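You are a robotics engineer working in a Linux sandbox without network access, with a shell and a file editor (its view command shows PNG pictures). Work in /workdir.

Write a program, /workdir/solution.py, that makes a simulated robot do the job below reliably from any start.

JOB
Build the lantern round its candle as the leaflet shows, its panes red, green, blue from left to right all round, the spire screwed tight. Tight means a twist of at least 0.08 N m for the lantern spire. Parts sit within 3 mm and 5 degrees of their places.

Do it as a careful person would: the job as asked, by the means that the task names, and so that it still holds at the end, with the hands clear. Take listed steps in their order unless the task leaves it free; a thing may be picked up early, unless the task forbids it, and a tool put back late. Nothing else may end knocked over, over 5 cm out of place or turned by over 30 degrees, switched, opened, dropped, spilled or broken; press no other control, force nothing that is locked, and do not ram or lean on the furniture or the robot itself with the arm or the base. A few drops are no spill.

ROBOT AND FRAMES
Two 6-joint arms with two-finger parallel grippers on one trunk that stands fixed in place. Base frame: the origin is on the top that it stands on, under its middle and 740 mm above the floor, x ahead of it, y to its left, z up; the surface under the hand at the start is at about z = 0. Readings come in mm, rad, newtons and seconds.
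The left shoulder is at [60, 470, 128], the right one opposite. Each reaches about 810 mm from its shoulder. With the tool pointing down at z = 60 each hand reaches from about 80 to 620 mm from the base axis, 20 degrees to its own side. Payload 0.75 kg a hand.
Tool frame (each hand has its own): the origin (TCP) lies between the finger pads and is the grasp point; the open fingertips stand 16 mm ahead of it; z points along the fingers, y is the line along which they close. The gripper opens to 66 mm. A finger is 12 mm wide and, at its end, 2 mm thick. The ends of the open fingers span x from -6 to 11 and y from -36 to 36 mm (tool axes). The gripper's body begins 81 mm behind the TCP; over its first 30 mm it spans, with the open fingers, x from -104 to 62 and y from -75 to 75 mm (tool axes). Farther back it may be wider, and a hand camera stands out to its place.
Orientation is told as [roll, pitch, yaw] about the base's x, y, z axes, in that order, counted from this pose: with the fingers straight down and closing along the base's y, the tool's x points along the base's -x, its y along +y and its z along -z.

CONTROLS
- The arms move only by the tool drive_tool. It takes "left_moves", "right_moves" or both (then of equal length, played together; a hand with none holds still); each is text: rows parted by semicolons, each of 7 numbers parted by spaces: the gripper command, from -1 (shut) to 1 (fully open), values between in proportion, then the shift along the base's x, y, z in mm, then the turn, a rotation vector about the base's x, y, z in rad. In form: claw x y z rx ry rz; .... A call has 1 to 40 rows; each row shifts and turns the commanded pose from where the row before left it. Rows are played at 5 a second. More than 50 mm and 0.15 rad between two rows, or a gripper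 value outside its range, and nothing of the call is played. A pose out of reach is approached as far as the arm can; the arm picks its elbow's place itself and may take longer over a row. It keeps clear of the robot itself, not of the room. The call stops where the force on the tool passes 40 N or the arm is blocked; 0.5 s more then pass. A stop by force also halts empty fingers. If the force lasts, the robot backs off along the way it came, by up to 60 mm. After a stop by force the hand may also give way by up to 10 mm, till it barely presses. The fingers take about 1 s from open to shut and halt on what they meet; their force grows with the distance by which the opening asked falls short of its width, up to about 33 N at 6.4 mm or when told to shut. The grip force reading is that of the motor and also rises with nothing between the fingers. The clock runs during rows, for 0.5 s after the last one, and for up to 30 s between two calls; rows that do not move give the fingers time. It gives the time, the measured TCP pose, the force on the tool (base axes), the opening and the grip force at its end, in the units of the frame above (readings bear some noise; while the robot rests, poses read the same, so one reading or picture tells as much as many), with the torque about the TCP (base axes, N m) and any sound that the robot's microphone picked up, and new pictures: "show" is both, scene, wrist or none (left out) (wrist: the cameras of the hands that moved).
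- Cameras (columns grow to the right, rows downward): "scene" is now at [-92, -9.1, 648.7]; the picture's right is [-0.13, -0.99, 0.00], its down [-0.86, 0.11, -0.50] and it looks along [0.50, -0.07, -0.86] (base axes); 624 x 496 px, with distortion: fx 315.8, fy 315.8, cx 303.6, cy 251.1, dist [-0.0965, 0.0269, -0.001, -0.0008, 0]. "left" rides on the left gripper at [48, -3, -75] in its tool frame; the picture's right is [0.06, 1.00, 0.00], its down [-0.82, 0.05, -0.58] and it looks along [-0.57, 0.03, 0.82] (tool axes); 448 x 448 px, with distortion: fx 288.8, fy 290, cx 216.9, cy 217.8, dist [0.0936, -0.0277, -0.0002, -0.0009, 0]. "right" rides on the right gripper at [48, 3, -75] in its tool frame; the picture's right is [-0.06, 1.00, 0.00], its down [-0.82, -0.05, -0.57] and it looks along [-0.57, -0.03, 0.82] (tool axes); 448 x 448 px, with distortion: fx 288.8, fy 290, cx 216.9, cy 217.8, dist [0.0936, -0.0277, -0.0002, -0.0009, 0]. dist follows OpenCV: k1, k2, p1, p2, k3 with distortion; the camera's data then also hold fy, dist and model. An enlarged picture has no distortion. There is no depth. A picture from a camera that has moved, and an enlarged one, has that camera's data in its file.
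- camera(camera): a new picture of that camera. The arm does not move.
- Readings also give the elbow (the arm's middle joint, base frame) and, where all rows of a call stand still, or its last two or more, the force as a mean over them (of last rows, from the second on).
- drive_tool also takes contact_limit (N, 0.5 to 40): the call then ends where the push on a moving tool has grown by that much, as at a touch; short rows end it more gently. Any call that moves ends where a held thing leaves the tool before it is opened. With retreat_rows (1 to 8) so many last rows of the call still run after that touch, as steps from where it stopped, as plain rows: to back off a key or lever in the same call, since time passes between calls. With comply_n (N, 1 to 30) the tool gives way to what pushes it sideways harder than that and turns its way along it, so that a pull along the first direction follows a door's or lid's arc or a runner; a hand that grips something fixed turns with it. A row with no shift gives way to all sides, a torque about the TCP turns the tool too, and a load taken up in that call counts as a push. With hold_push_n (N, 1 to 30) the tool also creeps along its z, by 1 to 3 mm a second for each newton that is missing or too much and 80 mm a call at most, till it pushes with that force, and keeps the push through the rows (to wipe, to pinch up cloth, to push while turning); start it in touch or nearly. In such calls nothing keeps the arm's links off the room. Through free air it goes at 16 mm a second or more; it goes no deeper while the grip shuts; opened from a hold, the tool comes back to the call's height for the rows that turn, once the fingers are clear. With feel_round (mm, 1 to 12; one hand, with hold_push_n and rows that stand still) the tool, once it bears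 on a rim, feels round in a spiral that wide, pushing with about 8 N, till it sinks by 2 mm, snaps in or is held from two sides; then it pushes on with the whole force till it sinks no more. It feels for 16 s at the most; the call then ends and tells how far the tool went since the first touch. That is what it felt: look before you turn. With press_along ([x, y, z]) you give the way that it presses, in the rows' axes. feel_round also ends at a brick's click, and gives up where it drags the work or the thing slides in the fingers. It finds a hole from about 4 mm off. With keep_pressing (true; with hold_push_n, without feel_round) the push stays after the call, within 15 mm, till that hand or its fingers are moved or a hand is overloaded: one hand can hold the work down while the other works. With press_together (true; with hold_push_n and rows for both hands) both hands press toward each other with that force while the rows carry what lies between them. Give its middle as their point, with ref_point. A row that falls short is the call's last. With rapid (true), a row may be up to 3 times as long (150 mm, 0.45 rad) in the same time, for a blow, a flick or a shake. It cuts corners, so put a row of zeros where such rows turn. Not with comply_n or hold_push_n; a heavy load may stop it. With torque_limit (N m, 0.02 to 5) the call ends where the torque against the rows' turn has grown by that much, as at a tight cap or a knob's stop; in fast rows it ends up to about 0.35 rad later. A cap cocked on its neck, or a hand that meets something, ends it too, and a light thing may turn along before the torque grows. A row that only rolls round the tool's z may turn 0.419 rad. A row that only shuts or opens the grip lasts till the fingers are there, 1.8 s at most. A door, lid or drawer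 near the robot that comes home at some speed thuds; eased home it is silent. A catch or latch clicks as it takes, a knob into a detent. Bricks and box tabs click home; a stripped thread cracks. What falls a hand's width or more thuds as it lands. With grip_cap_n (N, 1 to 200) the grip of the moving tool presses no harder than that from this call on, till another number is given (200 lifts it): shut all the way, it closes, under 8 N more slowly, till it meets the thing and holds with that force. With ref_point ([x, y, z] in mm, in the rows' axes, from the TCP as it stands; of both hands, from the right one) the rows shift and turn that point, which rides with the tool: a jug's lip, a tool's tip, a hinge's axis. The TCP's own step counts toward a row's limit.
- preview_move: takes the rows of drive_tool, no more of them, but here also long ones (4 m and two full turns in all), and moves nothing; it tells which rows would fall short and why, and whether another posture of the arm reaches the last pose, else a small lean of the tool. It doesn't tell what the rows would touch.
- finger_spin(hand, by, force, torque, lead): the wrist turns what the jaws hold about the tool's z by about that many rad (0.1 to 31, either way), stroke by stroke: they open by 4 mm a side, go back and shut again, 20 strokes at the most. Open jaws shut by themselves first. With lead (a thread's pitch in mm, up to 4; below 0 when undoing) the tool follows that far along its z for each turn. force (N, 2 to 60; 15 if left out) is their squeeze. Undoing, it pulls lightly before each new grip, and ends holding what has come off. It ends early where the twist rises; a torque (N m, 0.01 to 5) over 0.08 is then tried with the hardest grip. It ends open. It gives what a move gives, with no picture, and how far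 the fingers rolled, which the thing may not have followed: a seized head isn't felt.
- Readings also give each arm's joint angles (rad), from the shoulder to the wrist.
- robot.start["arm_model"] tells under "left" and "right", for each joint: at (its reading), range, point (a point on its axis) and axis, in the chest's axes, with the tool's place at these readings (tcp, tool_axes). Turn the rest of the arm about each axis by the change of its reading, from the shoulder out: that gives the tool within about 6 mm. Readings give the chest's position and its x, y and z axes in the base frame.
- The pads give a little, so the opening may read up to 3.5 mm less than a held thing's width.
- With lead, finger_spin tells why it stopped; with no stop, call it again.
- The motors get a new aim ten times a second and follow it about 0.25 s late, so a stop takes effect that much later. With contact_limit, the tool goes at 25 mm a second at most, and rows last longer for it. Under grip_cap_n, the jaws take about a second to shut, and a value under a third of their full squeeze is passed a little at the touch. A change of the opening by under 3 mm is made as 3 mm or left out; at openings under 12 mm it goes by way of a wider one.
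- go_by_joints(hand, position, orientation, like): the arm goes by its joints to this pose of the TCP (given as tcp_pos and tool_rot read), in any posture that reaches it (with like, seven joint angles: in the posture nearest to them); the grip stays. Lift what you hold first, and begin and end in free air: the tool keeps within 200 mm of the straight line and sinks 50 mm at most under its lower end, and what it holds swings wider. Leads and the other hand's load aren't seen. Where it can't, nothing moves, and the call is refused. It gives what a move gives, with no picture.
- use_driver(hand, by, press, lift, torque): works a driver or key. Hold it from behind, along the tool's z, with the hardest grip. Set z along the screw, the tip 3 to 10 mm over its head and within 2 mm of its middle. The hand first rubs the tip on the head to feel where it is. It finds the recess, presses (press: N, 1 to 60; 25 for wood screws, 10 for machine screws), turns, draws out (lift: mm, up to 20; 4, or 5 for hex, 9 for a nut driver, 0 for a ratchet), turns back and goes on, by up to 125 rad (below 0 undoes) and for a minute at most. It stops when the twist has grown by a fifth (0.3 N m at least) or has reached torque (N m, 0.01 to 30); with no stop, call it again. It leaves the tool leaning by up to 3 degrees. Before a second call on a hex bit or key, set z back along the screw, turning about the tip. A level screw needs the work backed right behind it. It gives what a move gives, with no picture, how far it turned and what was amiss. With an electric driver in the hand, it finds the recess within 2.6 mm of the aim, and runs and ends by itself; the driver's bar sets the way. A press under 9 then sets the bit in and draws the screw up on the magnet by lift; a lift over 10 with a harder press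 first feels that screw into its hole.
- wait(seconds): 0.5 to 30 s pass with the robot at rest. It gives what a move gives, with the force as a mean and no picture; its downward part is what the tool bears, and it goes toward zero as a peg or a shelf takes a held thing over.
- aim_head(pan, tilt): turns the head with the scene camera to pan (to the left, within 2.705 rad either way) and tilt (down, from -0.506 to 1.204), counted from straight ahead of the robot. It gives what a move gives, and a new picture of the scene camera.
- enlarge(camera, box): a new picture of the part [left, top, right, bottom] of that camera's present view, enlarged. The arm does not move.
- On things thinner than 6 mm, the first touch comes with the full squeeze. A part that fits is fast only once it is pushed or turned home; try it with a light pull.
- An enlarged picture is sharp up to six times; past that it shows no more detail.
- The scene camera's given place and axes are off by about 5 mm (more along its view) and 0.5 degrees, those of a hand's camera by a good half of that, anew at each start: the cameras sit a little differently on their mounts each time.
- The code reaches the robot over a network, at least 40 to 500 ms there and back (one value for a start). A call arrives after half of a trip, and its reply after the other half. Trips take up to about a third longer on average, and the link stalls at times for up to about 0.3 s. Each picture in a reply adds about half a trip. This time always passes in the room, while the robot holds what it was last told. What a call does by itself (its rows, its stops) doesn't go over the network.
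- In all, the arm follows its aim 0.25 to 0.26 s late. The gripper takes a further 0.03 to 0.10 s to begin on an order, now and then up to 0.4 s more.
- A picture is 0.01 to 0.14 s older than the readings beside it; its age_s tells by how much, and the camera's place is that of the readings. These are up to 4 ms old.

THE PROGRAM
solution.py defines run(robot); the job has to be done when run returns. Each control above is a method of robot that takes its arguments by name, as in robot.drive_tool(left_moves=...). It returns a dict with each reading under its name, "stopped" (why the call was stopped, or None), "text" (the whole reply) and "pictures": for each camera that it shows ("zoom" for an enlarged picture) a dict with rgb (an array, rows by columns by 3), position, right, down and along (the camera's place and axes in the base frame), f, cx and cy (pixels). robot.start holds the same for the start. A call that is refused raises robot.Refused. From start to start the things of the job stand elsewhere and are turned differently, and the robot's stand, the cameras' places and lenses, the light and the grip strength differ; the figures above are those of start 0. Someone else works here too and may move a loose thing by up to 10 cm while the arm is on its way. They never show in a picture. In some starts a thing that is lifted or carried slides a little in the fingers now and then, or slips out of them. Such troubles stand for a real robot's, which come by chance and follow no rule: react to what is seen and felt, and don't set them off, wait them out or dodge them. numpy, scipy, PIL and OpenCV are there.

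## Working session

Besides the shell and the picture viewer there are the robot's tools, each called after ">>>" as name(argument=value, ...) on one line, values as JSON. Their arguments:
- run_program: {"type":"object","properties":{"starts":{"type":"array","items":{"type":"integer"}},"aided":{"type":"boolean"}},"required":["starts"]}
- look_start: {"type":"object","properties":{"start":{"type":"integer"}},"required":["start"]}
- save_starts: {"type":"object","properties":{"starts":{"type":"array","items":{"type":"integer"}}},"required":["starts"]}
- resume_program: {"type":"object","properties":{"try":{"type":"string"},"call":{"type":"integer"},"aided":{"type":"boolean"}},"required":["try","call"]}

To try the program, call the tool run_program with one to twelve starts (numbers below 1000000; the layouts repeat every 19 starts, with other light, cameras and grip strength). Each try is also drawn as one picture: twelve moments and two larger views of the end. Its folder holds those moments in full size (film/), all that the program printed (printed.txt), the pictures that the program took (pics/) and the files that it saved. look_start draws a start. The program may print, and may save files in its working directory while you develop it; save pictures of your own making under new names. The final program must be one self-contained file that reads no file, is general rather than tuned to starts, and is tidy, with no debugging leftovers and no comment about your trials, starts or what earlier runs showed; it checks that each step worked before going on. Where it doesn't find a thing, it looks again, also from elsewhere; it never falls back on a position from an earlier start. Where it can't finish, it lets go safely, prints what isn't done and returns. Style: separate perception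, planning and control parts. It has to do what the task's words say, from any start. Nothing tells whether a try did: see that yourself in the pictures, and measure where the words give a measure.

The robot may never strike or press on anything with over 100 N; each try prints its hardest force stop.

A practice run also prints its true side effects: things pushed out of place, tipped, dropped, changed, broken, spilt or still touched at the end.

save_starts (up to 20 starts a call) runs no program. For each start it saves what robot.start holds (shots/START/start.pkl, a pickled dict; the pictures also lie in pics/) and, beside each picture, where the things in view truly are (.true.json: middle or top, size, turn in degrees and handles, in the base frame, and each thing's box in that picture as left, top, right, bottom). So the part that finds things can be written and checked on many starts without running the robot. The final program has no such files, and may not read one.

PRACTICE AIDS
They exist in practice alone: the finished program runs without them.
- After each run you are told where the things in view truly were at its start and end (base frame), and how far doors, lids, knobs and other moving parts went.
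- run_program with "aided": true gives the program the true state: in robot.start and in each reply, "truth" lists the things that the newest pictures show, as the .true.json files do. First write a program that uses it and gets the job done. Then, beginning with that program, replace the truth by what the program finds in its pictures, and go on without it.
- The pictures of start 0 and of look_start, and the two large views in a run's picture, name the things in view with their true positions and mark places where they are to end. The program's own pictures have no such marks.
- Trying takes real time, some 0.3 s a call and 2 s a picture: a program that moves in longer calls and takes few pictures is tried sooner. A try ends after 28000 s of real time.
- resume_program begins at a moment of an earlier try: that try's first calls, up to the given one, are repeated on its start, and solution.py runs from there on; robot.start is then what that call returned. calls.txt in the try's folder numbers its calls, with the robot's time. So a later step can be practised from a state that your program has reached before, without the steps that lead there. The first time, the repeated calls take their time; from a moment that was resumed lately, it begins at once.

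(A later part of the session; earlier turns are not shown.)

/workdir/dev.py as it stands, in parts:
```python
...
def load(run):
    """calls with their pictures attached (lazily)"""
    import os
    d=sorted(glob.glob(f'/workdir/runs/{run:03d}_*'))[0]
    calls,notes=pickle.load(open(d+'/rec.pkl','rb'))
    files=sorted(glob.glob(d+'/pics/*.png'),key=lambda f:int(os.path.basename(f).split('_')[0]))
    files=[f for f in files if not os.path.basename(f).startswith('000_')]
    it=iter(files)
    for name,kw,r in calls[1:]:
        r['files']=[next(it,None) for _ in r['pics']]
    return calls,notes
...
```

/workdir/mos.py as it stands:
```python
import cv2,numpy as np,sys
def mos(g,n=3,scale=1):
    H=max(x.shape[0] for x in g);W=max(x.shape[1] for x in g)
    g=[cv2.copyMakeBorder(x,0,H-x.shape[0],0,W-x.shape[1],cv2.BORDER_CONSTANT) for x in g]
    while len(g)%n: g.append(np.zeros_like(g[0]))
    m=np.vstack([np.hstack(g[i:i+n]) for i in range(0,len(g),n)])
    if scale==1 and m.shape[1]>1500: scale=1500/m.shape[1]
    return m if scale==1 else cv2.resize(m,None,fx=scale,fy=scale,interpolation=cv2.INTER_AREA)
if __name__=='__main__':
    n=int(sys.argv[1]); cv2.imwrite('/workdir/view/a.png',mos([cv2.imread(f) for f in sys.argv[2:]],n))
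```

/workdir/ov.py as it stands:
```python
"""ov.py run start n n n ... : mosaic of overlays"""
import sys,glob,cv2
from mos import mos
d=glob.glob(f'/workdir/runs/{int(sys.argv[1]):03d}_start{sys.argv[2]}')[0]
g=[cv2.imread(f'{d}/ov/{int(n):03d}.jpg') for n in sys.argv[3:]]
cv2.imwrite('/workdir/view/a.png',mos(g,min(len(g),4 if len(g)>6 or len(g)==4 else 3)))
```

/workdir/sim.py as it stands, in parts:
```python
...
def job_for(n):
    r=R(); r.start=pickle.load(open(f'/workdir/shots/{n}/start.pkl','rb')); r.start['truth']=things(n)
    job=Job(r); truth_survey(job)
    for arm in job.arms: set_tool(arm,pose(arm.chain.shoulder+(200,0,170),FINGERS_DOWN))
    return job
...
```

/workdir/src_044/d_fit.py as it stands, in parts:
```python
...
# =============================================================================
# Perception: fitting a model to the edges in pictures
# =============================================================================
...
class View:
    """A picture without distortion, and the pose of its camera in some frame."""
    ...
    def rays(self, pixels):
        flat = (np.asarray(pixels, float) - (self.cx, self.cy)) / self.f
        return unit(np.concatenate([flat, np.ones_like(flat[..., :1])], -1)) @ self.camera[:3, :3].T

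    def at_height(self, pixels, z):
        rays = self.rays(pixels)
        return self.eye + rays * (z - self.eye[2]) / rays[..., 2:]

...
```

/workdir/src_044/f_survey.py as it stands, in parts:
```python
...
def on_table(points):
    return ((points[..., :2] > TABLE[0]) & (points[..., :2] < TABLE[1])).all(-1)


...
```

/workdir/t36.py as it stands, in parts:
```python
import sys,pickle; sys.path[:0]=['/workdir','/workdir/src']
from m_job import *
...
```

>>> run_program(starts=[88,78,86,97,107,104,105,112])

```text
start 88: the program ran to its end; ended at 805 s after 448 calls; force stops 0; side effects: none; picture: runs/048_start88/film.png
truly, at the start (base frame, mm): lantern foot middle [165.0, 101.0, 17.0], turned -20.0 degrees; candle stub middle [334.0, 156.0, 30.0], turned -86.0 degrees; lantern post middle [388.0, 477.0, 66.0], turned -31.0 degrees; lantern post middle [357.0, 425.0, 66.0], turned -31.0 degrees; lantern post middle [327.0, 373.0, 66.0], turned -31.0 degrees; lantern post middle [439.0, 446.0, 66.0], turned -31.0 degrees; lantern post middle [409.0, 394.0, 66.0], turned -31.0 degrees; lantern post middle [378.0, 343.0, 66.0], turned -31.0 degrees; red pane middle [234.0, -148.0, 57.0], turned -103.0 degrees; green pane middle [284.0, -243.0, 57.0], turned -103.0 degrees; blue pane middle [252.0, -68.0, 57.0], turned -103.0 degrees; red pane middle [320.0, -83.0, 57.0], turned -103.0 degrees; green pane middle [216.0, -228.0, 57.0], turned -103.0 degrees; blue pane middle [302.0, -163.0, 57.0], turned -103.0 degrees; lantern roof middle [489.0, -120.0, 40.0], turned -96.0 degrees; lantern spire middle [23.0, 184.0, 14.0], turned 90.0 degrees
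truly, at the end (base frame, mm): lantern foot middle [163.0, 50.0, 17.0], turned -21.0 degrees; candle stub middle [163.0, 49.0, 46.0], turned -76.0 degrees; lantern post middle [126.0, 96.0, 73.0], turned -112.0 degrees; lantern post middle [104.0, 40.0, 73.0], turned -172.0 degrees; lantern post middle [201.0, 3.0, 73.0], turned -52.0 degrees; lantern post middle [185.0, 105.0, 73.0], turned -172.0 degrees; lantern post middle [222.0, 58.0, 73.0], turned 129.0 degrees; lantern post middle [141.0, -6.0, 73.0], turned -112.0 degrees; red pane middle [203.0, 81.0, 80.0], turned -51.0 degrees; green pane middle [155.0, 101.0, 80.0], turned -172.0 degrees; red pane middle [123.0, 17.0, 80.0], turned -52.0 degrees; blue pane middle [115.0, 68.0, 80.0], turned -112.0 degrees; lantern roof middle [163.0, 49.0, 160.0], turned -83.0 degrees; lantern spire middle [163.0, 48.0, 212.0], turned -145.0 degrees; post block middle [383.0, 410.0, 13.0], turned -121.0 degrees; leaflet middle [612.0, 324.0, 133.0], turned -90.0 degrees
The lantern is built.

start 78: the program ran to its end; ended at 947 s after 447 calls; force stops 0; side effects: none; picture: runs/048_start78/film.png
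truly, at the start (base frame, mm): lantern foot middle [211.0, 90.0, 17.0], turned 52.0 degrees; candle stub middle [458.0, 276.0, 30.0], turned 98.0 degrees; lantern post middle [340.0, 412.0, 66.0], turned -16.0 degrees; lantern post middle [324.0, 354.0, 66.0], turned -16.0 degrees; lantern post middle [308.0, 296.0, 66.0], turned -16.0 degrees; lantern post middle [397.0, 396.0, 66.0], turned -16.0 degrees; lantern post middle [381.0, 338.0, 66.0], turned -16.0 degrees; lantern post middle [365.0, 280.0, 66.0], turned -16.0 degrees; red pane middle [182.0, -171.0, 57.0], turned -112.0 degrees; green pane middle [216.0, -274.0, 57.0], turned -112.0 degrees; blue pane middle [213.0, -96.0, 57.0], turned -112.0 degrees; red pane middle [278.0, -122.0, 57.0], turned -112.0 degrees; green pane middle [151.0, -247.0, 57.0], turned -112.0 degrees; blue pane middle [247.0, -198.0, 57.0], turned -112.0 degrees; lantern roof middle [505.0, -114.0, 40.0], turned 20.0 degrees; lantern spire middle [195.0, 354.0, 14.0], turned -179.0 degrees
truly, at the end (base frame, mm): lantern foot middle [171.0, 54.0, 17.0], turned 46.0 degrees; candle stub middle [171.0, 54.0, 46.0], turned 112.0 degrees; lantern post middle [186.0, 112.0, 73.0], turned -45.0 degrees; lantern post middle [113.0, 39.0, 73.0], turned -44.0 degrees; lantern post middle [156.0, -4.0, 73.0], turned 15.0 degrees; lantern post middle [128.0, 97.0, 73.0], turned -104.0 degrees; lantern post middle [229.0, 70.0, 73.0], turned -105.0 degrees; lantern post middle [214.0, 12.0, 73.0], turned 75.0 degrees; red pane middle [208.0, 91.0, 80.0], turned 135.0 degrees; green pane middle [158.0, 104.0, 80.0], turned 15.0 degrees; red pane middle [134.0, 18.0, 80.0], turned -45.0 degrees; blue pane middle [121.0, 68.0,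 80.0], turned -105.0 degrees; lantern roof middle [171.0, 54.0, 160.0], turned 46.0 degrees; lantern spire middle [171.0, 54.0, 212.0], turned 140.0 degrees; post block middle [353.0, 346.0, 13.0], turned -106.0 degrees; pane block middle [213.0, -184.0, 14.0], turned -112.0 degrees
Trouble: the pane is not where it was.
The lantern is built.

start 86: the program ran to its end; ended at 826 s after 448 calls; force stops 0; side effects: none; picture: runs/048_start86/film.png
truly, at the start (base frame, mm): lantern foot middle [319.0, 73.0, 17.0], turned -167.0 degrees; candle stub middle [133.0, 41.0, 30.0], turned -108.0 degrees; lantern post middle [342.0, 390.0, 66.0], turned -3.0 degrees; lantern post middle [339.0, 330.0, 66.0], turned -3.0 degrees; lantern post middle [336.0, 270.0, 66.0], turned -3.0 degrees; lantern post middle [402.0, 387.0, 66.0], turned -3.0 degrees; lantern post middle [399.0, 327.0, 66.0], turned -3.0 degrees; lantern post middle [396.0, 267.0, 66.0], turned -3.0 degrees; red pane middle [219.0, -202.0, 57.0], turned -98.0 degrees; green pane middle [277.0, -293.0, 57.0], turned -98.0 degrees; blue pane middle [231.0, -121.0, 57.0], turned -98.0 degrees; red pane middle [300.0, -131.0, 57.0], turned -98.0 degrees; green pane middle [208.0, -283.0, 57.0], turned -98.0 degrees; blue pane middle [289.0, -212.0, 57.0], turned -98.0 degrees; lantern roof middle [453.0, -244.0, 40.0], turned -129.0 degrees; lantern spire middle [247.0, 439.0, 14.0], turned 148.0 degrees
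truly, at the end (base frame, mm): lantern foot middle [171.0, 31.0, 17.0], turned 170.0 degrees; lantern post middle [126.0, 70.0, 73.0], turned -101.0 degrees; lantern post middle [115.0, 11.0, 73.0], turned -41.0 degrees; lantern post middle [160.0, -28.0, 73.0], turned -101.0 degrees; lantern post middle [182.0, 90.0, 73.0], turned -41.0 degrees; lantern post middle [228.0, 51.0, 73.0], turned 18.0 degrees; lantern post middle [216.0, -8.0, 73.0], turned -41.0 degrees; green pane middle [206.0, 70.0, 80.0], turned 139.0 degrees; red pane middle [121.0, 41.0, 80.0], turned 80.0 degrees; green pane middle [138.0, -8.0, 80.0], turned -41.0 degrees; blue pane middle [155.0, 80.0, 80.0], turned -161.0 degrees; lantern roof middle [172.0, 32.0, 160.0], turned -12.0 degrees; lantern spire middle [173.0, 32.0, 212.0], turned 150.0 degrees; post block middle [369.0, 329.0, 13.0], turned -93.0 degrees; pane block middle [258.0, -208.0, 14.0], turned -98.0 degrees
The lantern is built.

start 97: the program ran to its end; ended at 70 s after 58 calls; force stops 0; side effects: none; picture: runs/048_start97/film.png
truly, at the start (base frame, mm): lantern foot middle [211.0, 90.0, 17.0], turned 52.0 degrees; candle stub middle [458.0, 276.0, 30.0], turned 98.0 degrees; lantern post middle [340.0, 412.0, 66.0], turned -16.0 degrees; lantern post middle [324.0, 354.0, 66.0], turned -16.0 degrees; lantern post middle [308.0, 296.0, 66.0], turned -16.0 degrees; lantern post middle [397.0, 396.0, 66.0], turned -16.0 degrees; lantern post middle [381.0, 338.0, 66.0], turned -16.0 degrees; lantern post middle [365.0, 280.0, 66.0], turned -16.0 degrees; red pane middle [182.0, -171.0, 57.0], turned -112.0 degrees; green pane middle [216.0, -274.0, 57.0], turned -112.0 degrees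; blue pane middle [213.0, -96.0, 57.0], turned -112.0 degrees; red pane middle [278.0, -122.0, 57.0], turned -112.0 degrees; green pane middle [151.0, -247.0, 57.0], turned -112.0 degrees; blue pane middle [247.0, -198.0, 57.0], turned -112.0 degrees; lantern roof middle [505.0, -114.0, 40.0], turned 20.0 degrees; lantern spire middle [195.0, 354.0, 14.0], turned -179.0 degrees
truly, at the end (base frame, mm): lantern foot middle [211.0, 90.0, 17.0], turned 52.0 degrees; candle stub middle [458.0, 276.0, 30.0], turned 98.0 degrees; lantern post middle [340.0, 412.0, 66.0], turned -16.0 degrees; lantern post middle [324.0, 354.0, 66.0], turned -16.0 degrees; lantern post middle [308.0, 296.0, 66.0], turned -16.0 degrees; lantern post middle [397.0, 396.0, 66.0], turned -16.0 degrees; lantern post middle [381.0, 338.0, 66.0], turned -16.0 degrees; lantern post middle [365.0, 280.0, 66.0], turned -16.0 degrees; red pane middle [182.0, -171.0, 57.0], turned -112.0 degrees; green pane middle [216.0, -274.0, 57.0], turned -112.0 degrees; blue pane middle [213.0, -96.0, 57.0], turned -112.0 degrees; red pane middle [278.0, -122.0, 57.0], turned -112.0 degrees; green pane middle [151.0, -247.0, 57.0], turned -112.0 degrees; blue pane middle [247.0, -198.0, 57.0], turned -112.0 degrees; lantern roof middle [505.0, -114.0, 40.0], turned 20.0 degrees; lantern spire middle [195.0, 354.0, 14.0], turned -179.0 degrees
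Trouble: the leaflet is not where it was.
Trouble: the leaflet is not where it was.
Trouble: the leaflet is not where it was.
Trouble: the leaflet is not where it was.
Trouble: the leaflet is not where it was.
Trouble: the leaflet is not where it was.
Trouble: the leaflet is not where it was.
Not done: find the parts; bring the foot within reach of both hands; set the candle in its cup; set post 1 in its socket; set post 2 in its socket; set post 3 in its socket; set post 4 in its socket; set post 5 in its socket; set post 6 in its socket; slide in pane 1 (red); slide in pane 2 (green); slide in pane 3 (blue); slide in pane 4 (red); slide in pane 5 (green); slide in pane 6 (blue); put the roof on; screw the spire tight; centre the roof

start 107: the program ran to its end; ended at 921 s after 446 calls; force stops 0; side effects: none; picture: runs/048_start107/film.png
truly, at the start (base frame, mm): lantern foot middle [165.0, 101.0, 17.0], turned -20.0 degrees; candle stub middle [334.0, 156.0, 30.0], turned -86.0 degrees; lantern post middle [388.0, 477.0, 66.0], turned -31.0 degrees; lantern post middle [357.0, 425.0, 66.0], turned -31.0 degrees; lantern post middle [327.0, 373.0, 66.0], turned -31.0 degrees; lantern post middle [439.0, 446.0, 66.0], turned -31.0 degrees; lantern post middle [409.0, 394.0, 66.0], turned -31.0 degrees; lantern post middle [378.0, 343.0, 66.0], turned -31.0 degrees; red pane middle [234.0, -148.0, 57.0], turned -103.0 degrees; green pane middle [284.0, -243.0, 57.0], turned -103.0 degrees; blue pane middle [252.0, -68.0, 57.0], turned -103.0 degrees; red pane middle [320.0, -83.0, 57.0], turned -103.0 degrees; green pane middle [216.0, -228.0, 57.0], turned -103.0 degrees; blue pane middle [302.0, -163.0, 57.0], turned -103.0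 degrees; lantern roof middle [489.0, -120.0, 40.0], turned -96.0 degrees; lantern spire middle [23.0, 184.0, 14.0], turned 90.0 degrees
truly, at the end (base frame, mm): lantern foot middle [172.0, 67.0, 17.0], turned -12.0 degrees; candle stub middle [172.0, 67.0, 46.0], turned -68.0 degrees; lantern post middle [127.0, 107.0, 73.0], turned -102.0 degrees; lantern post middle [115.0, 48.0, 73.0], turned -162.0 degrees; lantern post middle [160.0, 8.0, 73.0], turned -101.0 degrees; lantern post middle [184.0, 125.0, 73.0], turned -162.0 degrees; lantern post middle [229.0, 85.0, 73.0], turned 138.0 degrees; lantern post middle [216.0, 27.0, 73.0], turned -42.0 degrees; red pane middle [206.0, 105.0, 80.0], turned 138.0 degrees; green pane middle [156.0, 116.0, 80.0], turned 18.0 degrees; red pane middle [137.0, 28.0, 80.0], turned -41.0 degrees; blue pane middle [121.0, 77.0, 80.0], turned -102.0 degrees; lantern roof middle [172.0, 67.0, 160.0], turned -74.0 degrees; lantern spire middle [172.0, 67.0, 212.0], turned -140.0 degrees; post block middle [383.0, 410.0, 13.0], turned -121.0 degrees; leaflet middle [612.0, 324.0, 133.0], turned -90.0 degrees
Trouble: the pane is not where it was.
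The lantern is built.

start 104: the program ran to its end; ended at 991 s after 513 calls; force stops 0; side effects: none; picture: runs/048_start104/film.png
truly, at the start (base frame, mm): lantern foot middle [322.0, 57.0, 17.0], turned -174.0 degrees; candle stub middle [89.0, 75.0, 30.0], turned -100.0 degrees; lantern post middle [192.0, 336.0, 66.0], turned 31.0 degrees; lantern post middle [222.0, 285.0, 66.0], turned 31.0 degrees; lantern post middle [253.0, 233.0, 66.0], turned 31.0 degrees; lantern post middle [244.0, 367.0, 66.0], turned 31.0 degrees; lantern post middle [274.0, 315.0, 66.0], turned 31.0 degrees; lantern post middle [305.0, 264.0, 66.0], turned 31.0 degrees; red pane middle [188.0, -206.0, 57.0], turned -89.0 degrees; green pane middle [260.0, -287.0, 57.0], turned -89.0 degrees; blue pane middle [186.0, -124.0, 57.0], turned -89.0 degrees; red pane middle [256.0, -123.0, 57.0], turned -89.0 degrees; green pane middle [190.0, -288.0, 57.0], turned -89.0 degrees; blue pane middle [258.0, -205.0, 57.0], turned -89.0 degrees; lantern roof middle [411.0, -207.0, 40.0], turned 68.0 degrees; lantern spire middle [97.0, 268.0, 14.0], turned 161.0 degrees
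truly, at the end (base frame, mm): lantern foot middle [165.0, 25.0, 17.0], turned 168.0 degrees; lantern post middle [120.0, 65.0, 73.0], turned 18.0 degrees; lantern post middle [153.0, -33.0, 73.0], turned -103.0 degrees; lantern post middle [177.0, 84.0, 73.0], turned -42.0 degrees; lantern post middle [222.0, 44.0, 73.0], turned 18.0 degrees; lantern post middle [108.0, 7.0, 73.0], turned -42.0 degrees; green pane middle [131.0, -13.0, 80.0], turned -43.0 degrees; red pane middle [114.0, 36.0, 80.0], turned 78.0 degrees; green pane middle [200.0, 64.0, 80.0], turned 138.0 degrees; blue pane middle [149.0, 75.0, 80.0], turned -162.0 degrees; lantern roof middle [166.0, 26.0, 160.0], turned -12.0 degrees; lantern spire middle [166.0, 26.0, 212.0], turned -17.0 degrees; post block middle [248.0, 300.0, 13.0], turned -59.0 degrees; pane block middle [220.0, -206.0, 14.0], turned -89.0 degrees
Trouble: the pane rack is not where it was.
The lantern is built.

start 105: the program ran to its end; ended at 823 s after 458 calls; force stops 0; side effects: none; picture: runs/048_start105/film.png
truly, at the start (base frame, mm): lantern foot middle [319.0, 73.0, 17.0], turned -167.0 degrees; candle stub middle [133.0, 41.0, 30.0], turned -108.0 degrees; lantern post middle [342.0, 390.0, 66.0], turned -3.0 degrees; lantern post middle [339.0, 330.0, 66.0], turned -3.0 degrees; lantern post middle [336.0, 270.0, 66.0], turned -3.0 degrees; lantern post middle [402.0, 387.0, 66.0], turned -3.0 degrees; lantern post middle [399.0, 327.0, 66.0], turned -3.0 degrees; lantern post middle [396.0, 267.0, 66.0], turned -3.0 degrees; red pane middle [219.0, -202.0, 57.0], turned -98.0 degrees; green pane middle [277.0, -293.0, 57.0], turned -98.0 degrees; blue pane middle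 [231.0, -121.0, 57.0], turned -98.0 degrees; red pane middle [300.0, -131.0, 57.0], turned -98.0 degrees; green pane middle [208.0, -283.0, 57.0], turned -98.0 degrees; blue pane middle [289.0, -212.0, 57.0], turned -98.0 degrees; lantern roof middle [453.0, -244.0, 40.0], turned -129.0 degrees; lantern spire middle [247.0, 439.0, 14.0], turned 148.0 degrees
truly, at the end (base frame, mm): lantern foot middle [177.0, 34.0, 17.0], turned 169.0 degrees; lantern post middle [133.0, 74.0, 73.0], turned -102.0 degrees; lantern post middle [121.0, 16.0, 73.0], turned -42.0 degrees; lantern post middle [165.0, -24.0, 73.0], turned -102.0 degrees; lantern post middle [189.0, 93.0, 73.0], turned -42.0 degrees; lantern post middle [234.0, 53.0, 73.0], turned 18.0 degrees; lantern post middle [222.0, -5.0, 73.0], turned -43.0 degrees; green pane middle [212.0, 73.0, 80.0], turned 138.0 degrees; red pane middle [127.0, 45.0, 80.0], turned 78.0 degrees; green pane middle [143.0, -4.0, 80.0], turned -42.0 degrees; blue pane middle [161.0, 84.0, 80.0], turned -161.0 degrees; lantern roof middle [178.0, 35.0, 160.0], turned -13.0 degrees; lantern spire middle [178.0, 35.0, 212.0], turned 137.0 degrees; post block middle [369.0, 329.0, 13.0], turned -93.0 degrees; pane block middle [254.0, -207.0, 14.0], turned -98.0 degrees
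Trouble: the pane is not where it was.
The lantern is built.

start 112: the program ran to its end; ended at 989 s after 522 calls; force stops 0; side effects: none; picture: runs/048_start112/film.png
truly, at the start (base frame, mm): lantern foot middle [243.0, 145.0, 17.0], turned 19.0 degrees; candle stub middle [297.0, -16.0, 30.0], turned 4.0 degrees; lantern post middle [339.0, 490.0, 66.0], turned 11.0 degrees; lantern post middle [351.0, 431.0, 66.0], turned 11.0 degrees; lantern post middle [362.0, 372.0, 66.0], turned 11.0 degrees; lantern post middle [398.0, 502.0, 66.0], turned 11.0 degrees; lantern post middle [410.0, 443.0, 66.0], turned 11.0 degrees; lantern post middle [421.0, 384.0, 66.0], turned 11.0 degrees; red pane middle [198.0, -218.0, 57.0], turned -93.0 degrees; green pane middle [264.0, -303.0, 57.0], turned -93.0 degrees; blue pane middle [202.0, -136.0, 57.0], turned -93.0 degrees; red pane middle [272.0, -139.0, 57.0], turned -93.0 degrees; green pane middle [194.0, -300.0, 57.0], turned -93.0 degrees; blue pane middle [268.0, -221.0, 57.0], turned -93.0 degrees; lantern roof middle [415.0, -216.0, 40.0], turned -37.0 degrees; lantern spire middle [92.0, 263.0, 14.0], turned 3.0 degrees
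truly, at the end (base frame, mm): lantern foot middle [168.0, 23.0, 17.0], turned 49.0 degrees; lantern post middle [123.0, 62.0, 73.0], turned -101.0 degrees; lantern post middle [111.0, 3.0, 73.0], turned -41.0 degrees; lantern post middle [157.0, -36.0, 73.0], turned -101.0 degrees; lantern post middle [179.0, 82.0, 73.0], turned -41.0 degrees; lantern post middle [225.0, 43.0, 73.0], turned -101.0 degrees; lantern post middle [213.0, -16.0, 73.0], turned -41.0 degrees; red pane middle [201.0, 62.0, 80.0], turned -40.0 degrees; green pane middle [151.0, 72.0, 80.0], turned -161.0 degrees; red pane middle [134.0, -16.0, 80.0], turned -40.0 degrees; blue pane middle [117.0, 32.0, 80.0], turned 79.0 degrees; lantern roof middle [168.0, 23.0, 160.0], turned -12.0 degrees; lantern spire middle [168.0, 23.0, 212.0], turned 162.0 degrees; post block middle [380.0, 437.0, 13.0], turned -79.0 degrees; pane block middle [231.0, -220.0, 14.0], turned -92.0 degrees; leaflet middle [596.0, 334.0, 133.0], turned -85.0 degrees
Trouble: the foot is not where it was.
Trouble: the post is not where it was.
Trouble: the post sticks.
Trouble: the pane cannot be set in as it is held.
Trouble: the pane cannot be set in as it is held.
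The lantern is built.
```

```bash
cd /workdir; head -14 runs/048_start97/log.txt | cut -c1-150; for s in 78 107 104 105 112; do echo "#### $s"; grep -B7 -A1 TROUBLE runs/048_start$s/log.txt | grep -v "colour\|CHECK" | cut -c1-140; done; python ov.py 048 97 1 2 3
```

```text
   0.0 c0 == find the parts
   7.8 c6 [1] search leaflet [0.75 0.52] sup 0.00 n 0 
   7.8 c7 [2] search leaflet [0.75 0.52] sup 0.00 n 0 
  13.0 c10 [3] search leaflet [0.84] sup 0.00 n 0 
  13.0 c10 TROUBLE the leaflet is not where it was
  13.0 c10   from survey
  15.9 c12 == find the parts
  17.3 c14 [4] search leaflet [0.74 0.54] sup 0.00 n 0 
  17.3 c15 [5] search leaflet [0.74 0.54] sup 0.00 n 0 
  22.3 c18 [6] search leaflet [0.82] sup 0.00 n 0 
  22.3 c18 TROUBLE the leaflet is not where it was
  22.3 c18   from survey
  25.2 c20 == find the parts
  26.6 c22 [7] search leaflet [0.76 0.55] sup 0.00 n 0 
#### 78
 521.8 c237   lower 89.00 [-0.2  -0.26 91.71] [ 2.6 14.4  4.5]
 523.9 c238   lower 83.50 [-0.01  0.42 86.12] [1.5 9.3 1.6]
 523.9 c239 [65] held pane sup 0.87 n 157 [-0.02 -0.   -0.03  0.01  0.02  0.03]
 523.9 c239   seen [ 0.02  0.41 86.09]
 528.0 c240   lower 27.00 [-0.78  0.06 25.02] [0.4 3.4 3.7]
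 531.4 c243 [66] pane sup 0.52 n 30 [ 0.26 -0.29 -1.43 -0.76 -0.22 -1.27]
 531.4 c243 TROUBLE the pane is not where it was
 531.4 c243   from sight < insert < fit < fit_pane < <lambda>
#### 107
 467.3 c225   lower 89.00 [ 0.32 -0.32 90.26] [ 3.5 12.1  2. ]
 468.9 c226   lower 83.50 [-0.7   0.41 81.12] [2.4 8.7 3. ]
 468.9 c227 [59] held pane sup 0.95 n 160 [ 0.02 -0.    0.    0.02 -0.02  0.04]
 468.9 c227   seen [-0.72  0.42 81.13]
 472.6 c228   lower 29.00 [-0.68  0.45 29.29] [0.5 2.6 2.9]
 475.8 c231 [60] pane sup 0.53 n 30 [ 0.4  -0.03 -0.16 -0.08 -0.02 -0.02]
 475.8 c231 TROUBLE the pane is not where it was
 475.8 c231   from sight < insert < fit < fit_pane < <lambda>
#### 104
 576.1 c304   seen [ 0.42  0.72 85.12]
 580.0 c305   lower 25.00 [ 0.27 -0.3  25.78] [0.1 1.3 1.8]
 583.3 c308 [78] pane sup 0.60 n 31 [-1.43  1.7  -1.06 -0.02  0.06  1.63]
 583.3 c308   seated [-1.43  1.7  -1.06]
 583.3 c308 == slide in pane 3 (blue)
 589.1 c311 [79] pane rack sup 0.48 n 487 [ 1.26 -3.36 -0.28  0.06 -0.32 -0.42]
 589.1 c311 TROUBLE the pane rack is not where it was
 589.1 c311   from sight < observe < spot < take < fetch < fit < fit_pane < <lambda>
#### 105
 453.4 c246   lower 89.00 [ 1.27 -0.63 88.14] [ 5.6 13.1  3.8]
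 454.6 c247   lower 83.50 [ 0.92  0.61 86.89] [1.3 5.8 2.7]
 454.6 c248 [62] held pane sup 0.91 n 217 [ 0.2  -0.14  0.44 -0.05 -0.12 -0.02]
 454.6 c248   seen [ 1.16  0.64 87.34]
 458.0 c249   lower 25.00 [-0.64 -0.81 23.32] [0.8 3.1 2.7]
 461.0 c252 [63] pane sup 0.50 n 26 [ 1.46 -1.59 -0.3  -0.03 -0.02  0.51]
 461.0 c252 TROUBLE the pane is not where it was
 461.0 c252   from sight < insert < fit < fit_pane < <lambda>
#### 112
  63.6 c29   fingers 1.00 [ 2.22 -1.54 -0.12]
  63.6 c30   calibration [0.96]
  69.7 c33   calibration [0.96 0.93]
  77.6 c36   calibration [0.96 0.93 0.91]
  87.7 c39   calibration [0.96 0.93 0.91 0.98]
  87.7 c39 calibrated left [  6.63  -0.87   3.45  19.48 -35.92  -3.95] misfit 0.77
  95.3 c42 [14] foot sup 0.20 n 116 [ 18.77 -11.23  -2.7   -0.38  -0.31   9.26]
  95.3 c42 TROUBLE the foot is not where it was
  95.3 c42   from sight < spot < take < slide_foot < prepare_site
--
 186.9 c88   seen [ 0.46 -0.53  2.77]
 188.9 c89   lower -1.00 [ 0.48 -0.58 -0.83] [0.1 2.8 9.7]
 192.1 c92 [22] candle sup 0.94 n 161 [ 0.25 -0.36 -0.81  0.11 -0.11 -0.  ]
 192.1 c92   seated [ 0.25 -0.36 -0.81]
 192.1 c92 == set post 1 in its socket
 208.0 c97 [23] post sup 0.47 n 119 [17.3  -2.51 -5.8   1.24 -2.38 31.13]
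 208.0 c97 TROUBLE the post is not where it was
 208.0 c97   from sight < spot < take < fetch < fit < fit_post < <lambda>
--
 278.9 c133   over [ 1.27  0.36 23.44]
 280.1 c134   over [ 0.71 -0.08 23.16]
 282.1 c135   lower 9.00 [-0.16 -0.63  8.95] [ 0.1 -1.2  3.1]
 283.7 c136   lower 3.50 [-0.42 -0.19  3.85] [ 3.3 -9.6  0.5]
 283.7 c137 [34] held post sup 0.85 n 192 [ 0.05  0.13  0.02  0.17 -0.1   0.11]
 283.7 c137   seen [-0.47 -0.06  3.87]
 285.9 c138   lower -1.00 [-0.04 -0.55  3.31] [-0.5  0.6  2.8]
 285.9 c138 TROUBLE the post sticks
 285.9 c138   from insert < fit < fit_post < <lambda>
--
 476.4 c240 [61] foot sup 0.88 n 948 [-0.94  5.21  0.26  0.08  0.15  0.85]
 479.6 c241   over [  0.93   1.85 103.46]
 480.9 c242   over [  1.27   0.93 102.69]
 482.2 c243   over [  1.07   0.07 101.01]
 483.6 c244   over [  0.35   0.88 101.21]
 485.5 c245   lower 89.00 [ 0.53  0.48 94.56] [3.8 9.9 3.8]
 487.2 c246 TROUBLE the pane cannot be set in as it is held
 487.2 c246   from align < enter < insert < fit < fit_pane < <lambda>
 488.5 c247 == slide in pane 1 (red)
 488.5 c247 TROUBLE the pane cannot be set in as it is held
 488.5 c247   from align < enter < insert < fit < fit_pane < <lambda>
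```

View /workdir/view/a.png

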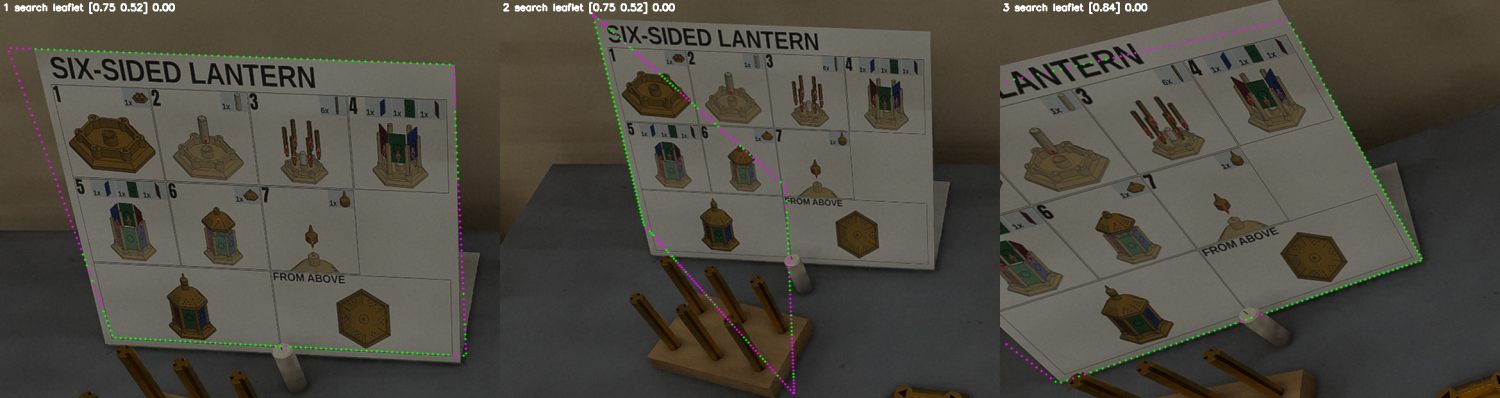

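>>> save_starts(starts=[97,200,201,202,203,204,205,206,207,208,209,210,211,212,213,214,215,216,217,218])

```text
shots/97: start.pkl, pics/000_scene.true.json, pics/000_right.true.json, pics/000_left.true.json
shots/200: start.pkl, pics/000_scene.true.json, pics/000_right.true.json, pics/000_left.true.json
shots/201: start.pkl, pics/000_scene.true.json, pics/000_right.true.json, pics/000_left.true.json
shots/202: start.pkl, pics/000_scene.true.json, pics/000_right.true.json, pics/000_left.true.json
shots/203: start.pkl, pics/000_scene.true.json, pics/000_right.true.json, pics/000_left.true.json
shots/204: start.pkl, pics/000_scene.true.json, pics/000_right.true.json, pics/000_left.true.json
shots/205: start.pkl, pics/000_scene.true.json, pics/000_right.true.json, pics/000_left.true.json
shots/206: start.pkl, pics/000_scene.true.json, pics/000_right.true.json, pics/000_left.true.json
shots/207: start.pkl, pics/000_scene.true.json, pics/000_right.true.json, pics/000_left.true.json
shots/208: start.pkl, pics/000_scene.true.json, pics/000_right.true.json, pics/000_left.true.json
shots/209: start.pkl, pics/000_scene.true.json, pics/000_right.true.json, pics/000_left.true.json
shots/210: start.pkl, pics/000_scene.true.json, pics/000_right.true.json, pics/000_left.true.json
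shots/211: start.pkl, pics/000_scene.true.json, pics/000_right.true.json, pics/000_left.true.json
shots/212: start.pkl, pics/000_scene.true.json, pics/000_right.true.json, pics/000_left.true.json
shots/213: start.pkl, pics/000_scene.true.json, pics/000_right.true.json, pics/000_left.true.json
shots/214: start.pkl, pics/000_scene.true.json, pics/000_right.true.json, pics/000_left.true.json
shots/215: start.pkl, pics/000_scene.true.json, pics/000_right.true.json, pics/000_left.true.json
shots/216: start.pkl, pics/000_scene.true.json, pics/000_right.true.json, pics/000_left.true.json
shots/217: start.pkl, pics/000_scene.true.json, pics/000_right.true.json, pics/000_left.true.json
shots/218: start.pkl, pics/000_scene.true.json, pics/000_right.true.json, pics/000_left.true.json
```

>>> save_starts(starts=[219,220,221,222,223,224,225,226,227,228,229,230,231,232,233,234,235,236,237,238])

```text
shots/219: start.pkl, pics/000_scene.true.json, pics/000_right.true.json, pics/000_left.true.json
shots/220: start.pkl, pics/000_scene.true.json, pics/000_right.true.json, pics/000_left.true.json
shots/221: start.pkl, pics/000_scene.true.json, pics/000_right.true.json, pics/000_left.true.json
shots/222: start.pkl, pics/000_scene.true.json, pics/000_right.true.json, pics/000_left.true.json
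shots/223: start.pkl, pics/000_scene.true.json, pics/000_right.true.json, pics/000_left.true.json
shots/224: start.pkl, pics/000_scene.true.json, pics/000_right.true.json, pics/000_left.true.json
shots/225: start.pkl, pics/000_scene.true.json, pics/000_right.true.json, pics/000_left.true.json
shots/226: start.pkl, pics/000_scene.true.json, pics/000_right.true.json, pics/000_left.true.json
shots/227: start.pkl, pics/000_scene.true.json, pics/000_right.true.json, pics/000_left.true.json
shots/228: start.pkl, pics/000_scene.true.json, pics/000_right.true.json, pics/000_left.true.json
shots/229: start.pkl, pics/000_scene.true.json, pics/000_right.true.json, pics/000_left.true.json
shots/230: start.pkl, pics/000_scene.true.json, pics/000_right.true.json, pics/000_left.true.json
shots/231: start.pkl, pics/000_scene.true.json, pics/000_right.true.json, pics/000_left.true.json
shots/232: start.pkl, pics/000_scene.true.json, pics/000_right.true.json, pics/000_left.true.json
shots/233: start.pkl, pics/000_scene.true.json, pics/000_right.true.json, pics/000_left.true.json
shots/234: start.pkl, pics/000_scene.true.json, pics/000_right.true.json, pics/000_left.true.json
shots/235: start.pkl, pics/000_scene.true.json, pics/000_right.true.json, pics/000_left.true.json
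shots/236: start.pkl, pics/000_scene.true.json, pics/000_right.true.json, pics/000_left.true.json
shots/237: start.pkl, pics/000_scene.true.json, pics/000_right.true.json, pics/000_left.true.json
shots/238: start.pkl, pics/000_scene.true.json, pics/000_right.true.json, pics/000_left.true.json
```

>>> save_starts(starts=[239,240,241,242,243,244,245,246,247,248,249,250,251,252,253,254,255,256,257,258])

```text
shots/239: start.pkl, pics/000_scene.true.json, pics/000_right.true.json, pics/000_left.true.json
shots/240: start.pkl, pics/000_scene.true.json, pics/000_right.true.json, pics/000_left.true.json
shots/241: start.pkl, pics/000_scene.true.json, pics/000_right.true.json, pics/000_left.true.json
shots/242: start.pkl, pics/000_scene.true.json, pics/000_right.true.json, pics/000_left.true.json
shots/243: start.pkl, pics/000_scene.true.json, pics/000_right.true.json, pics/000_left.true.json
shots/244: start.pkl, pics/000_scene.true.json, pics/000_right.true.json, pics/000_left.true.json
shots/245: start.pkl, pics/000_scene.true.json, pics/000_right.true.json, pics/000_left.true.json
shots/246: start.pkl, pics/000_scene.true.json, pics/000_right.true.json, pics/000_left.true.json
shots/247: start.pkl, pics/000_scene.true.json, pics/000_right.true.json, pics/000_left.true.json
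shots/248: start.pkl, pics/000_scene.true.json, pics/000_right.true.json, pics/000_left.true.json
shots/249: start.pkl, pics/000_scene.true.json, pics/000_right.true.json, pics/000_left.true.json
shots/250: start.pkl, pics/000_scene.true.json, pics/000_right.true.json, pics/000_left.true.json
shots/251: start.pkl, pics/000_scene.true.json, pics/000_right.true.json, pics/000_left.true.json
shots/252: start.pkl, pics/000_scene.true.json, pics/000_right.true.json, pics/000_left.true.json
shots/253: start.pkl, pics/000_scene.true.json, pics/000_right.true.json, pics/000_left.true.json
shots/254: start.pkl, pics/000_scene.true.json, pics/000_right.true.json, pics/000_left.true.json
shots/255: start.pkl, pics/000_scene.true.json, pics/000_right.true.json, pics/000_left.true.json
shots/256: start.pkl, pics/000_scene.true.json, pics/000_right.true.json, pics/000_left.true.json
shots/257: start.pkl, pics/000_scene.true.json, pics/000_right.true.json, pics/000_left.true.json
shots/258: start.pkl, pics/000_scene.true.json, pics/000_right.true.json, pics/000_left.true.json
```

```bash
cd /workdir && python - <<'EOF'
import cv2,numpy as np
ns=[97]+list(range(200,259))
ims=[]
for n in ns:
    im=cv2.imread(f'shots/{n}/pics/000_scene.png'); im=cv2.resize(im[:400],(150,100),interpolation=cv2.INTER_AREA); cv2.putText(im,str(n),(2,12),0,.4,(255,255,255),1); ims.append(im)
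cv2.imwrite('view/a.png',np.vstack([np.hstack(ims[k:k+10]) for k in range(0,60,10)]))
EOF
```

```text
(no output)
```

View /workdir/view/a.png

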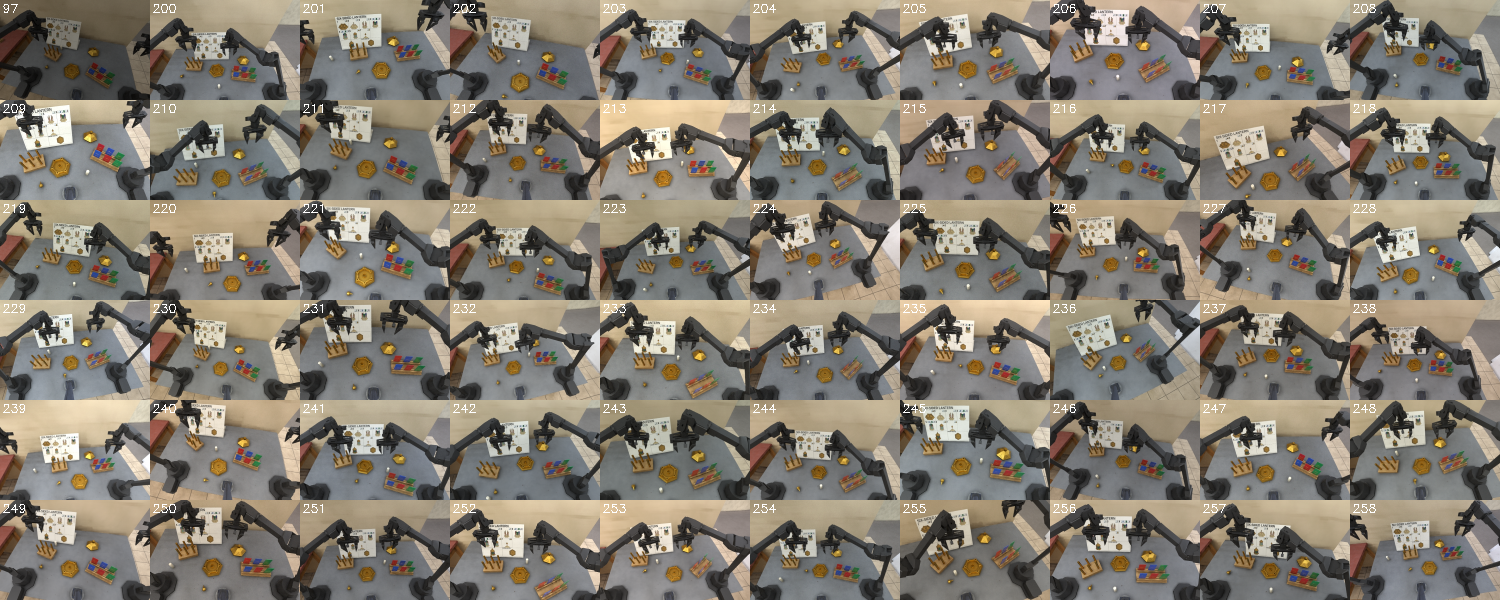

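```bash
cd /workdir && cat > t38.py <<'EOF'
import sys,pickle,glob,json; sys.path[:0]=['/workdir','/workdir/src']
from m_job import *
def tc(view):
    rows, columns = np.mgrid[0:view.size[1]:6, 0:view.size[0]:6]
    pixels = np.stack([columns, rows], -1)
    colours = view.rgb[rows, columns][on_table(view.at_height(pixels, 0)) & (view.rays(pixels)[..., 2] < 0)].astype(float)
    plain = colours[(np.ptp(colours, axis=1) < 0.3 * colours.max(1))]
    return np.median(plain, axis=0) if len(plain)>50 else np.zeros(3)
def load(f):
    d=json.load(open(f.replace('.png','.json'))); d['rgb']=cv2.imread(f)[...,::-1]; d.setdefault('f',d.get('fx')); return d
for r in sorted(glob.glob('runs/048_*'))[:8]:
    out=[]
    for f in sorted(glob.glob(r+'/pics/*.png')):
        if 'scene' in f and '000' not in f and len([o for o in out if o[0]=='s'])<3: out.append('s%d'%tc(View(load(f))).mean())
        elif 'zoom' in f:
            d=load(f)
            if d['f']<330 and d['rgb'].shape[1]<500 and len(out)<14: out.append('h%d'%tc(View(d)).mean())
    print(r,*out)
g=[]
for n in [97]+list(range(200,259)):
    p=pickle.load(open(f'shots/{n}/start.pkl','rb'))['pictures']
    g.append([n]+[int(tc(View(p[k])).mean()) for k in ('scene','left','right')])
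g=np.array(g); print(g[0]); print(np.sort(g[:,1:],axis=0)[[0,1,2,5,30,55,58,59]].T)
EOF
python t38.py
```

```text
runs/048_start104 s108 s105 s105 h85 h88 h77 h88 h89 h72 h34 h49 h91 h106 h74
runs/048_start105 s122 s118 s118 h99 h99 h95 h114 h111 h103 h49 h112 h108 h109 h101
runs/048_start107 s103 s101 s101 h102 h107 h97 h93 h108 h97 h87 h121 h120 h110 h128
runs/048_start112 s111 s109 s109 h103 h115 h91 h92 h107 h100 h102 h48 h101 h102 h96
runs/048_start78 s119 s115 s115 h105 h118 h101 h100 h113 h106 h42 h105 h109 h91 h109
runs/048_start86 s125 s121 s121 h110 h111 h104 h136 h121 h120 h53 h129 h110 h121 h119
runs/048_start88 s119 s116 s116 h122 h106 h115 h107 h107 h114 h73 h62 h114 h115 h102
runs/048_start97 s63 s64 s65
[ 97  64  89 126]
[[ 64 107 110 112 121 135 150 152]
 [ 79  83  85  87 100 136 147 166]
 [ 67  81  90 103 127 141 166 168]]
```

```bash
cd /workdir && awk '/== slide in pane 1/{f=1} f' runs/048_start112/log.txt | sed -n 7,36p | grep -v colour | cut -c1-130; for r in 040 041 044 048; do grep -h -B1 "seated\|TROUBLE the pane is" runs/${r}_*/log.txt | grep "\] pane sup" ; done | awk '{print $6, $8}' | sort -n | awk '{printf "%s/%s ", $1,$2}' | cut -c1-700; echo; grep -h "pane rack sup" runs/04[0148]_*/log.txt | awk '{print $7}' | sort -n | head -20 | tr '\n' ' '; python ov.py 048 104 78 79 && cp view/a.png view/b.png; python ov.py 048 78 66; python -c "
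import cv2,numpy as np
a=cv2.imread('view/b.png'); b=cv2.imread('view/a.png'); h=420
f=lambda x:cv2.resize(x,(x.shape[1]*h//x.shape[0],h))
cv2.imwrite('view/a.png',np.hstack([f(a),f(b)]))"
```

```text
 476.4 c240 [61] foot sup 0.88 n 948 [-0.94  5.21  0.26  0.08  0.15  0.85]
 479.6 c241   over [  0.93   1.85 103.46]
 480.9 c242   over [  1.27   0.93 102.69]
 482.2 c243   over [  1.07   0.07 101.01]
 483.6 c244   over [  0.35   0.88 101.21]
 485.5 c245   lower 89.00 [ 0.53  0.48 94.56] [3.8 9.9 3.8]
 487.2 c246 TROUBLE the pane cannot be set in as it is held
 487.2 c246   from align < enter < insert < fit < fit_pane < <lambda>
 488.5 c247 == slide in pane 1 (red)
 488.5 c247 TROUBLE the pane cannot be set in as it is held
 488.5 c247   from align < enter < insert < fit < fit_pane < <lambda>
 495.7 c251 [62] held pane sup 0.89 n 235 [-0.99 -6.38  0.6  -4.22  0.59 -0.02]
 495.7 c252 [63] pane rack sup 0.90 n 439 [ 0.65  1.25 -0.32  1.01  0.25  0.05]
 498.8 c253   over [ 0.42  0.4  27.78]
 500.9 c254   lower 11.00 [-6.7   2.1  19.73] [-1.4 -3.6 21.3]
 505.1 c258 [64] held pane sup 0.88 n 221 [ 0.46 -0.92 -1.16 -2.69 -0.11 -0.19]
 505.1 c259 [65] pane rack sup 0.89 n 413 [ 0.06 -0.61 -0.91 -0.13  0.08  0.01]
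 508.1 c260   over [-1.34  0.17 25.99]
 509.2 c261   over [-0.62  0.41 26.04]
 511.4 c262   lower 11.00 [-0.29  0.33 11.11] [-0.5 -0.6  2.9]
 513.0 c263   lower 5.50 [ 0.58 -0.09  6.11] [-0.8 -0.6  3.6]
 513.0 c264 [66] held pane sup 0.94 n 153 [ 0.28 -0.13 -0.02 -0.07 -0.2  -0.01]
 513.0 c264   seen [0.7 0.2 6.1]
 515.2 c265   lower -1.00 [-0.73  1.19  1.72] [-1.4 -2.3  9.1]
 518.4 c268 [67] pane sup 0.75 n 137 [ 0.13 -1.33  0.14 -0.05 -0.43  0.07]
 518.4 c268   seated [ 0.13 -1.33  0.14]
 518.4 c268 == slide in pane 1 (red)
0.11/24 0.26/61 0.37/32 0.41/36 0.47/28 0.50/26 0.52/30 0.52/30 0.53/30 0.59/34 0.60/31 0.60/35 0.63/34 0.65/70 0.67/37 0.69/37 0.70/53 0.71/39 0.73/41 0.74/40 0.75/137 0.75/42 0.77/43 0.79/153 0.80/45 0.80/45 0.81/44 0.82/46 0.82/46 0.82/46 0.82/47 0.82/56 0.83/45 0.83/45 0.83/48 0.83/79 0.84/46 0.84/48 0.84/48 0.84/49 0.85/47 0.85/50 0.85/61 0.86/48 0.86/48 0.87/48 0.87/48 0.87/62 0.87/65 0.87/76 0.88/46 0.88/49 0.88/49 0.88/49 0.88/49 0.88/49 0.88/49 0.88/60 0.89/48 0.89/48 0.89/50 0.89/50 0.89/64 0.90/52 0.90/53 0.90/65 0.90/86 0.91/50 0.91/51 0.91/51 0.91/51 0.91/51 0.91/51 0.91/62 0.91/64 0.91/72 0.91/77 0.92/55 0.92/55 0.92/80 0.93/50 0.93/50 0.93/50 0.93/51 0.93/52 0.93/52 0.93/52 0.

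0.48 0.57 0.64 0.65 0.66 0.68 0.68 0.68 0.69 0.70 0.71 0.71 0.71 0.71 0.72 0.72 0.72 0.73 0.73 0.73 
```

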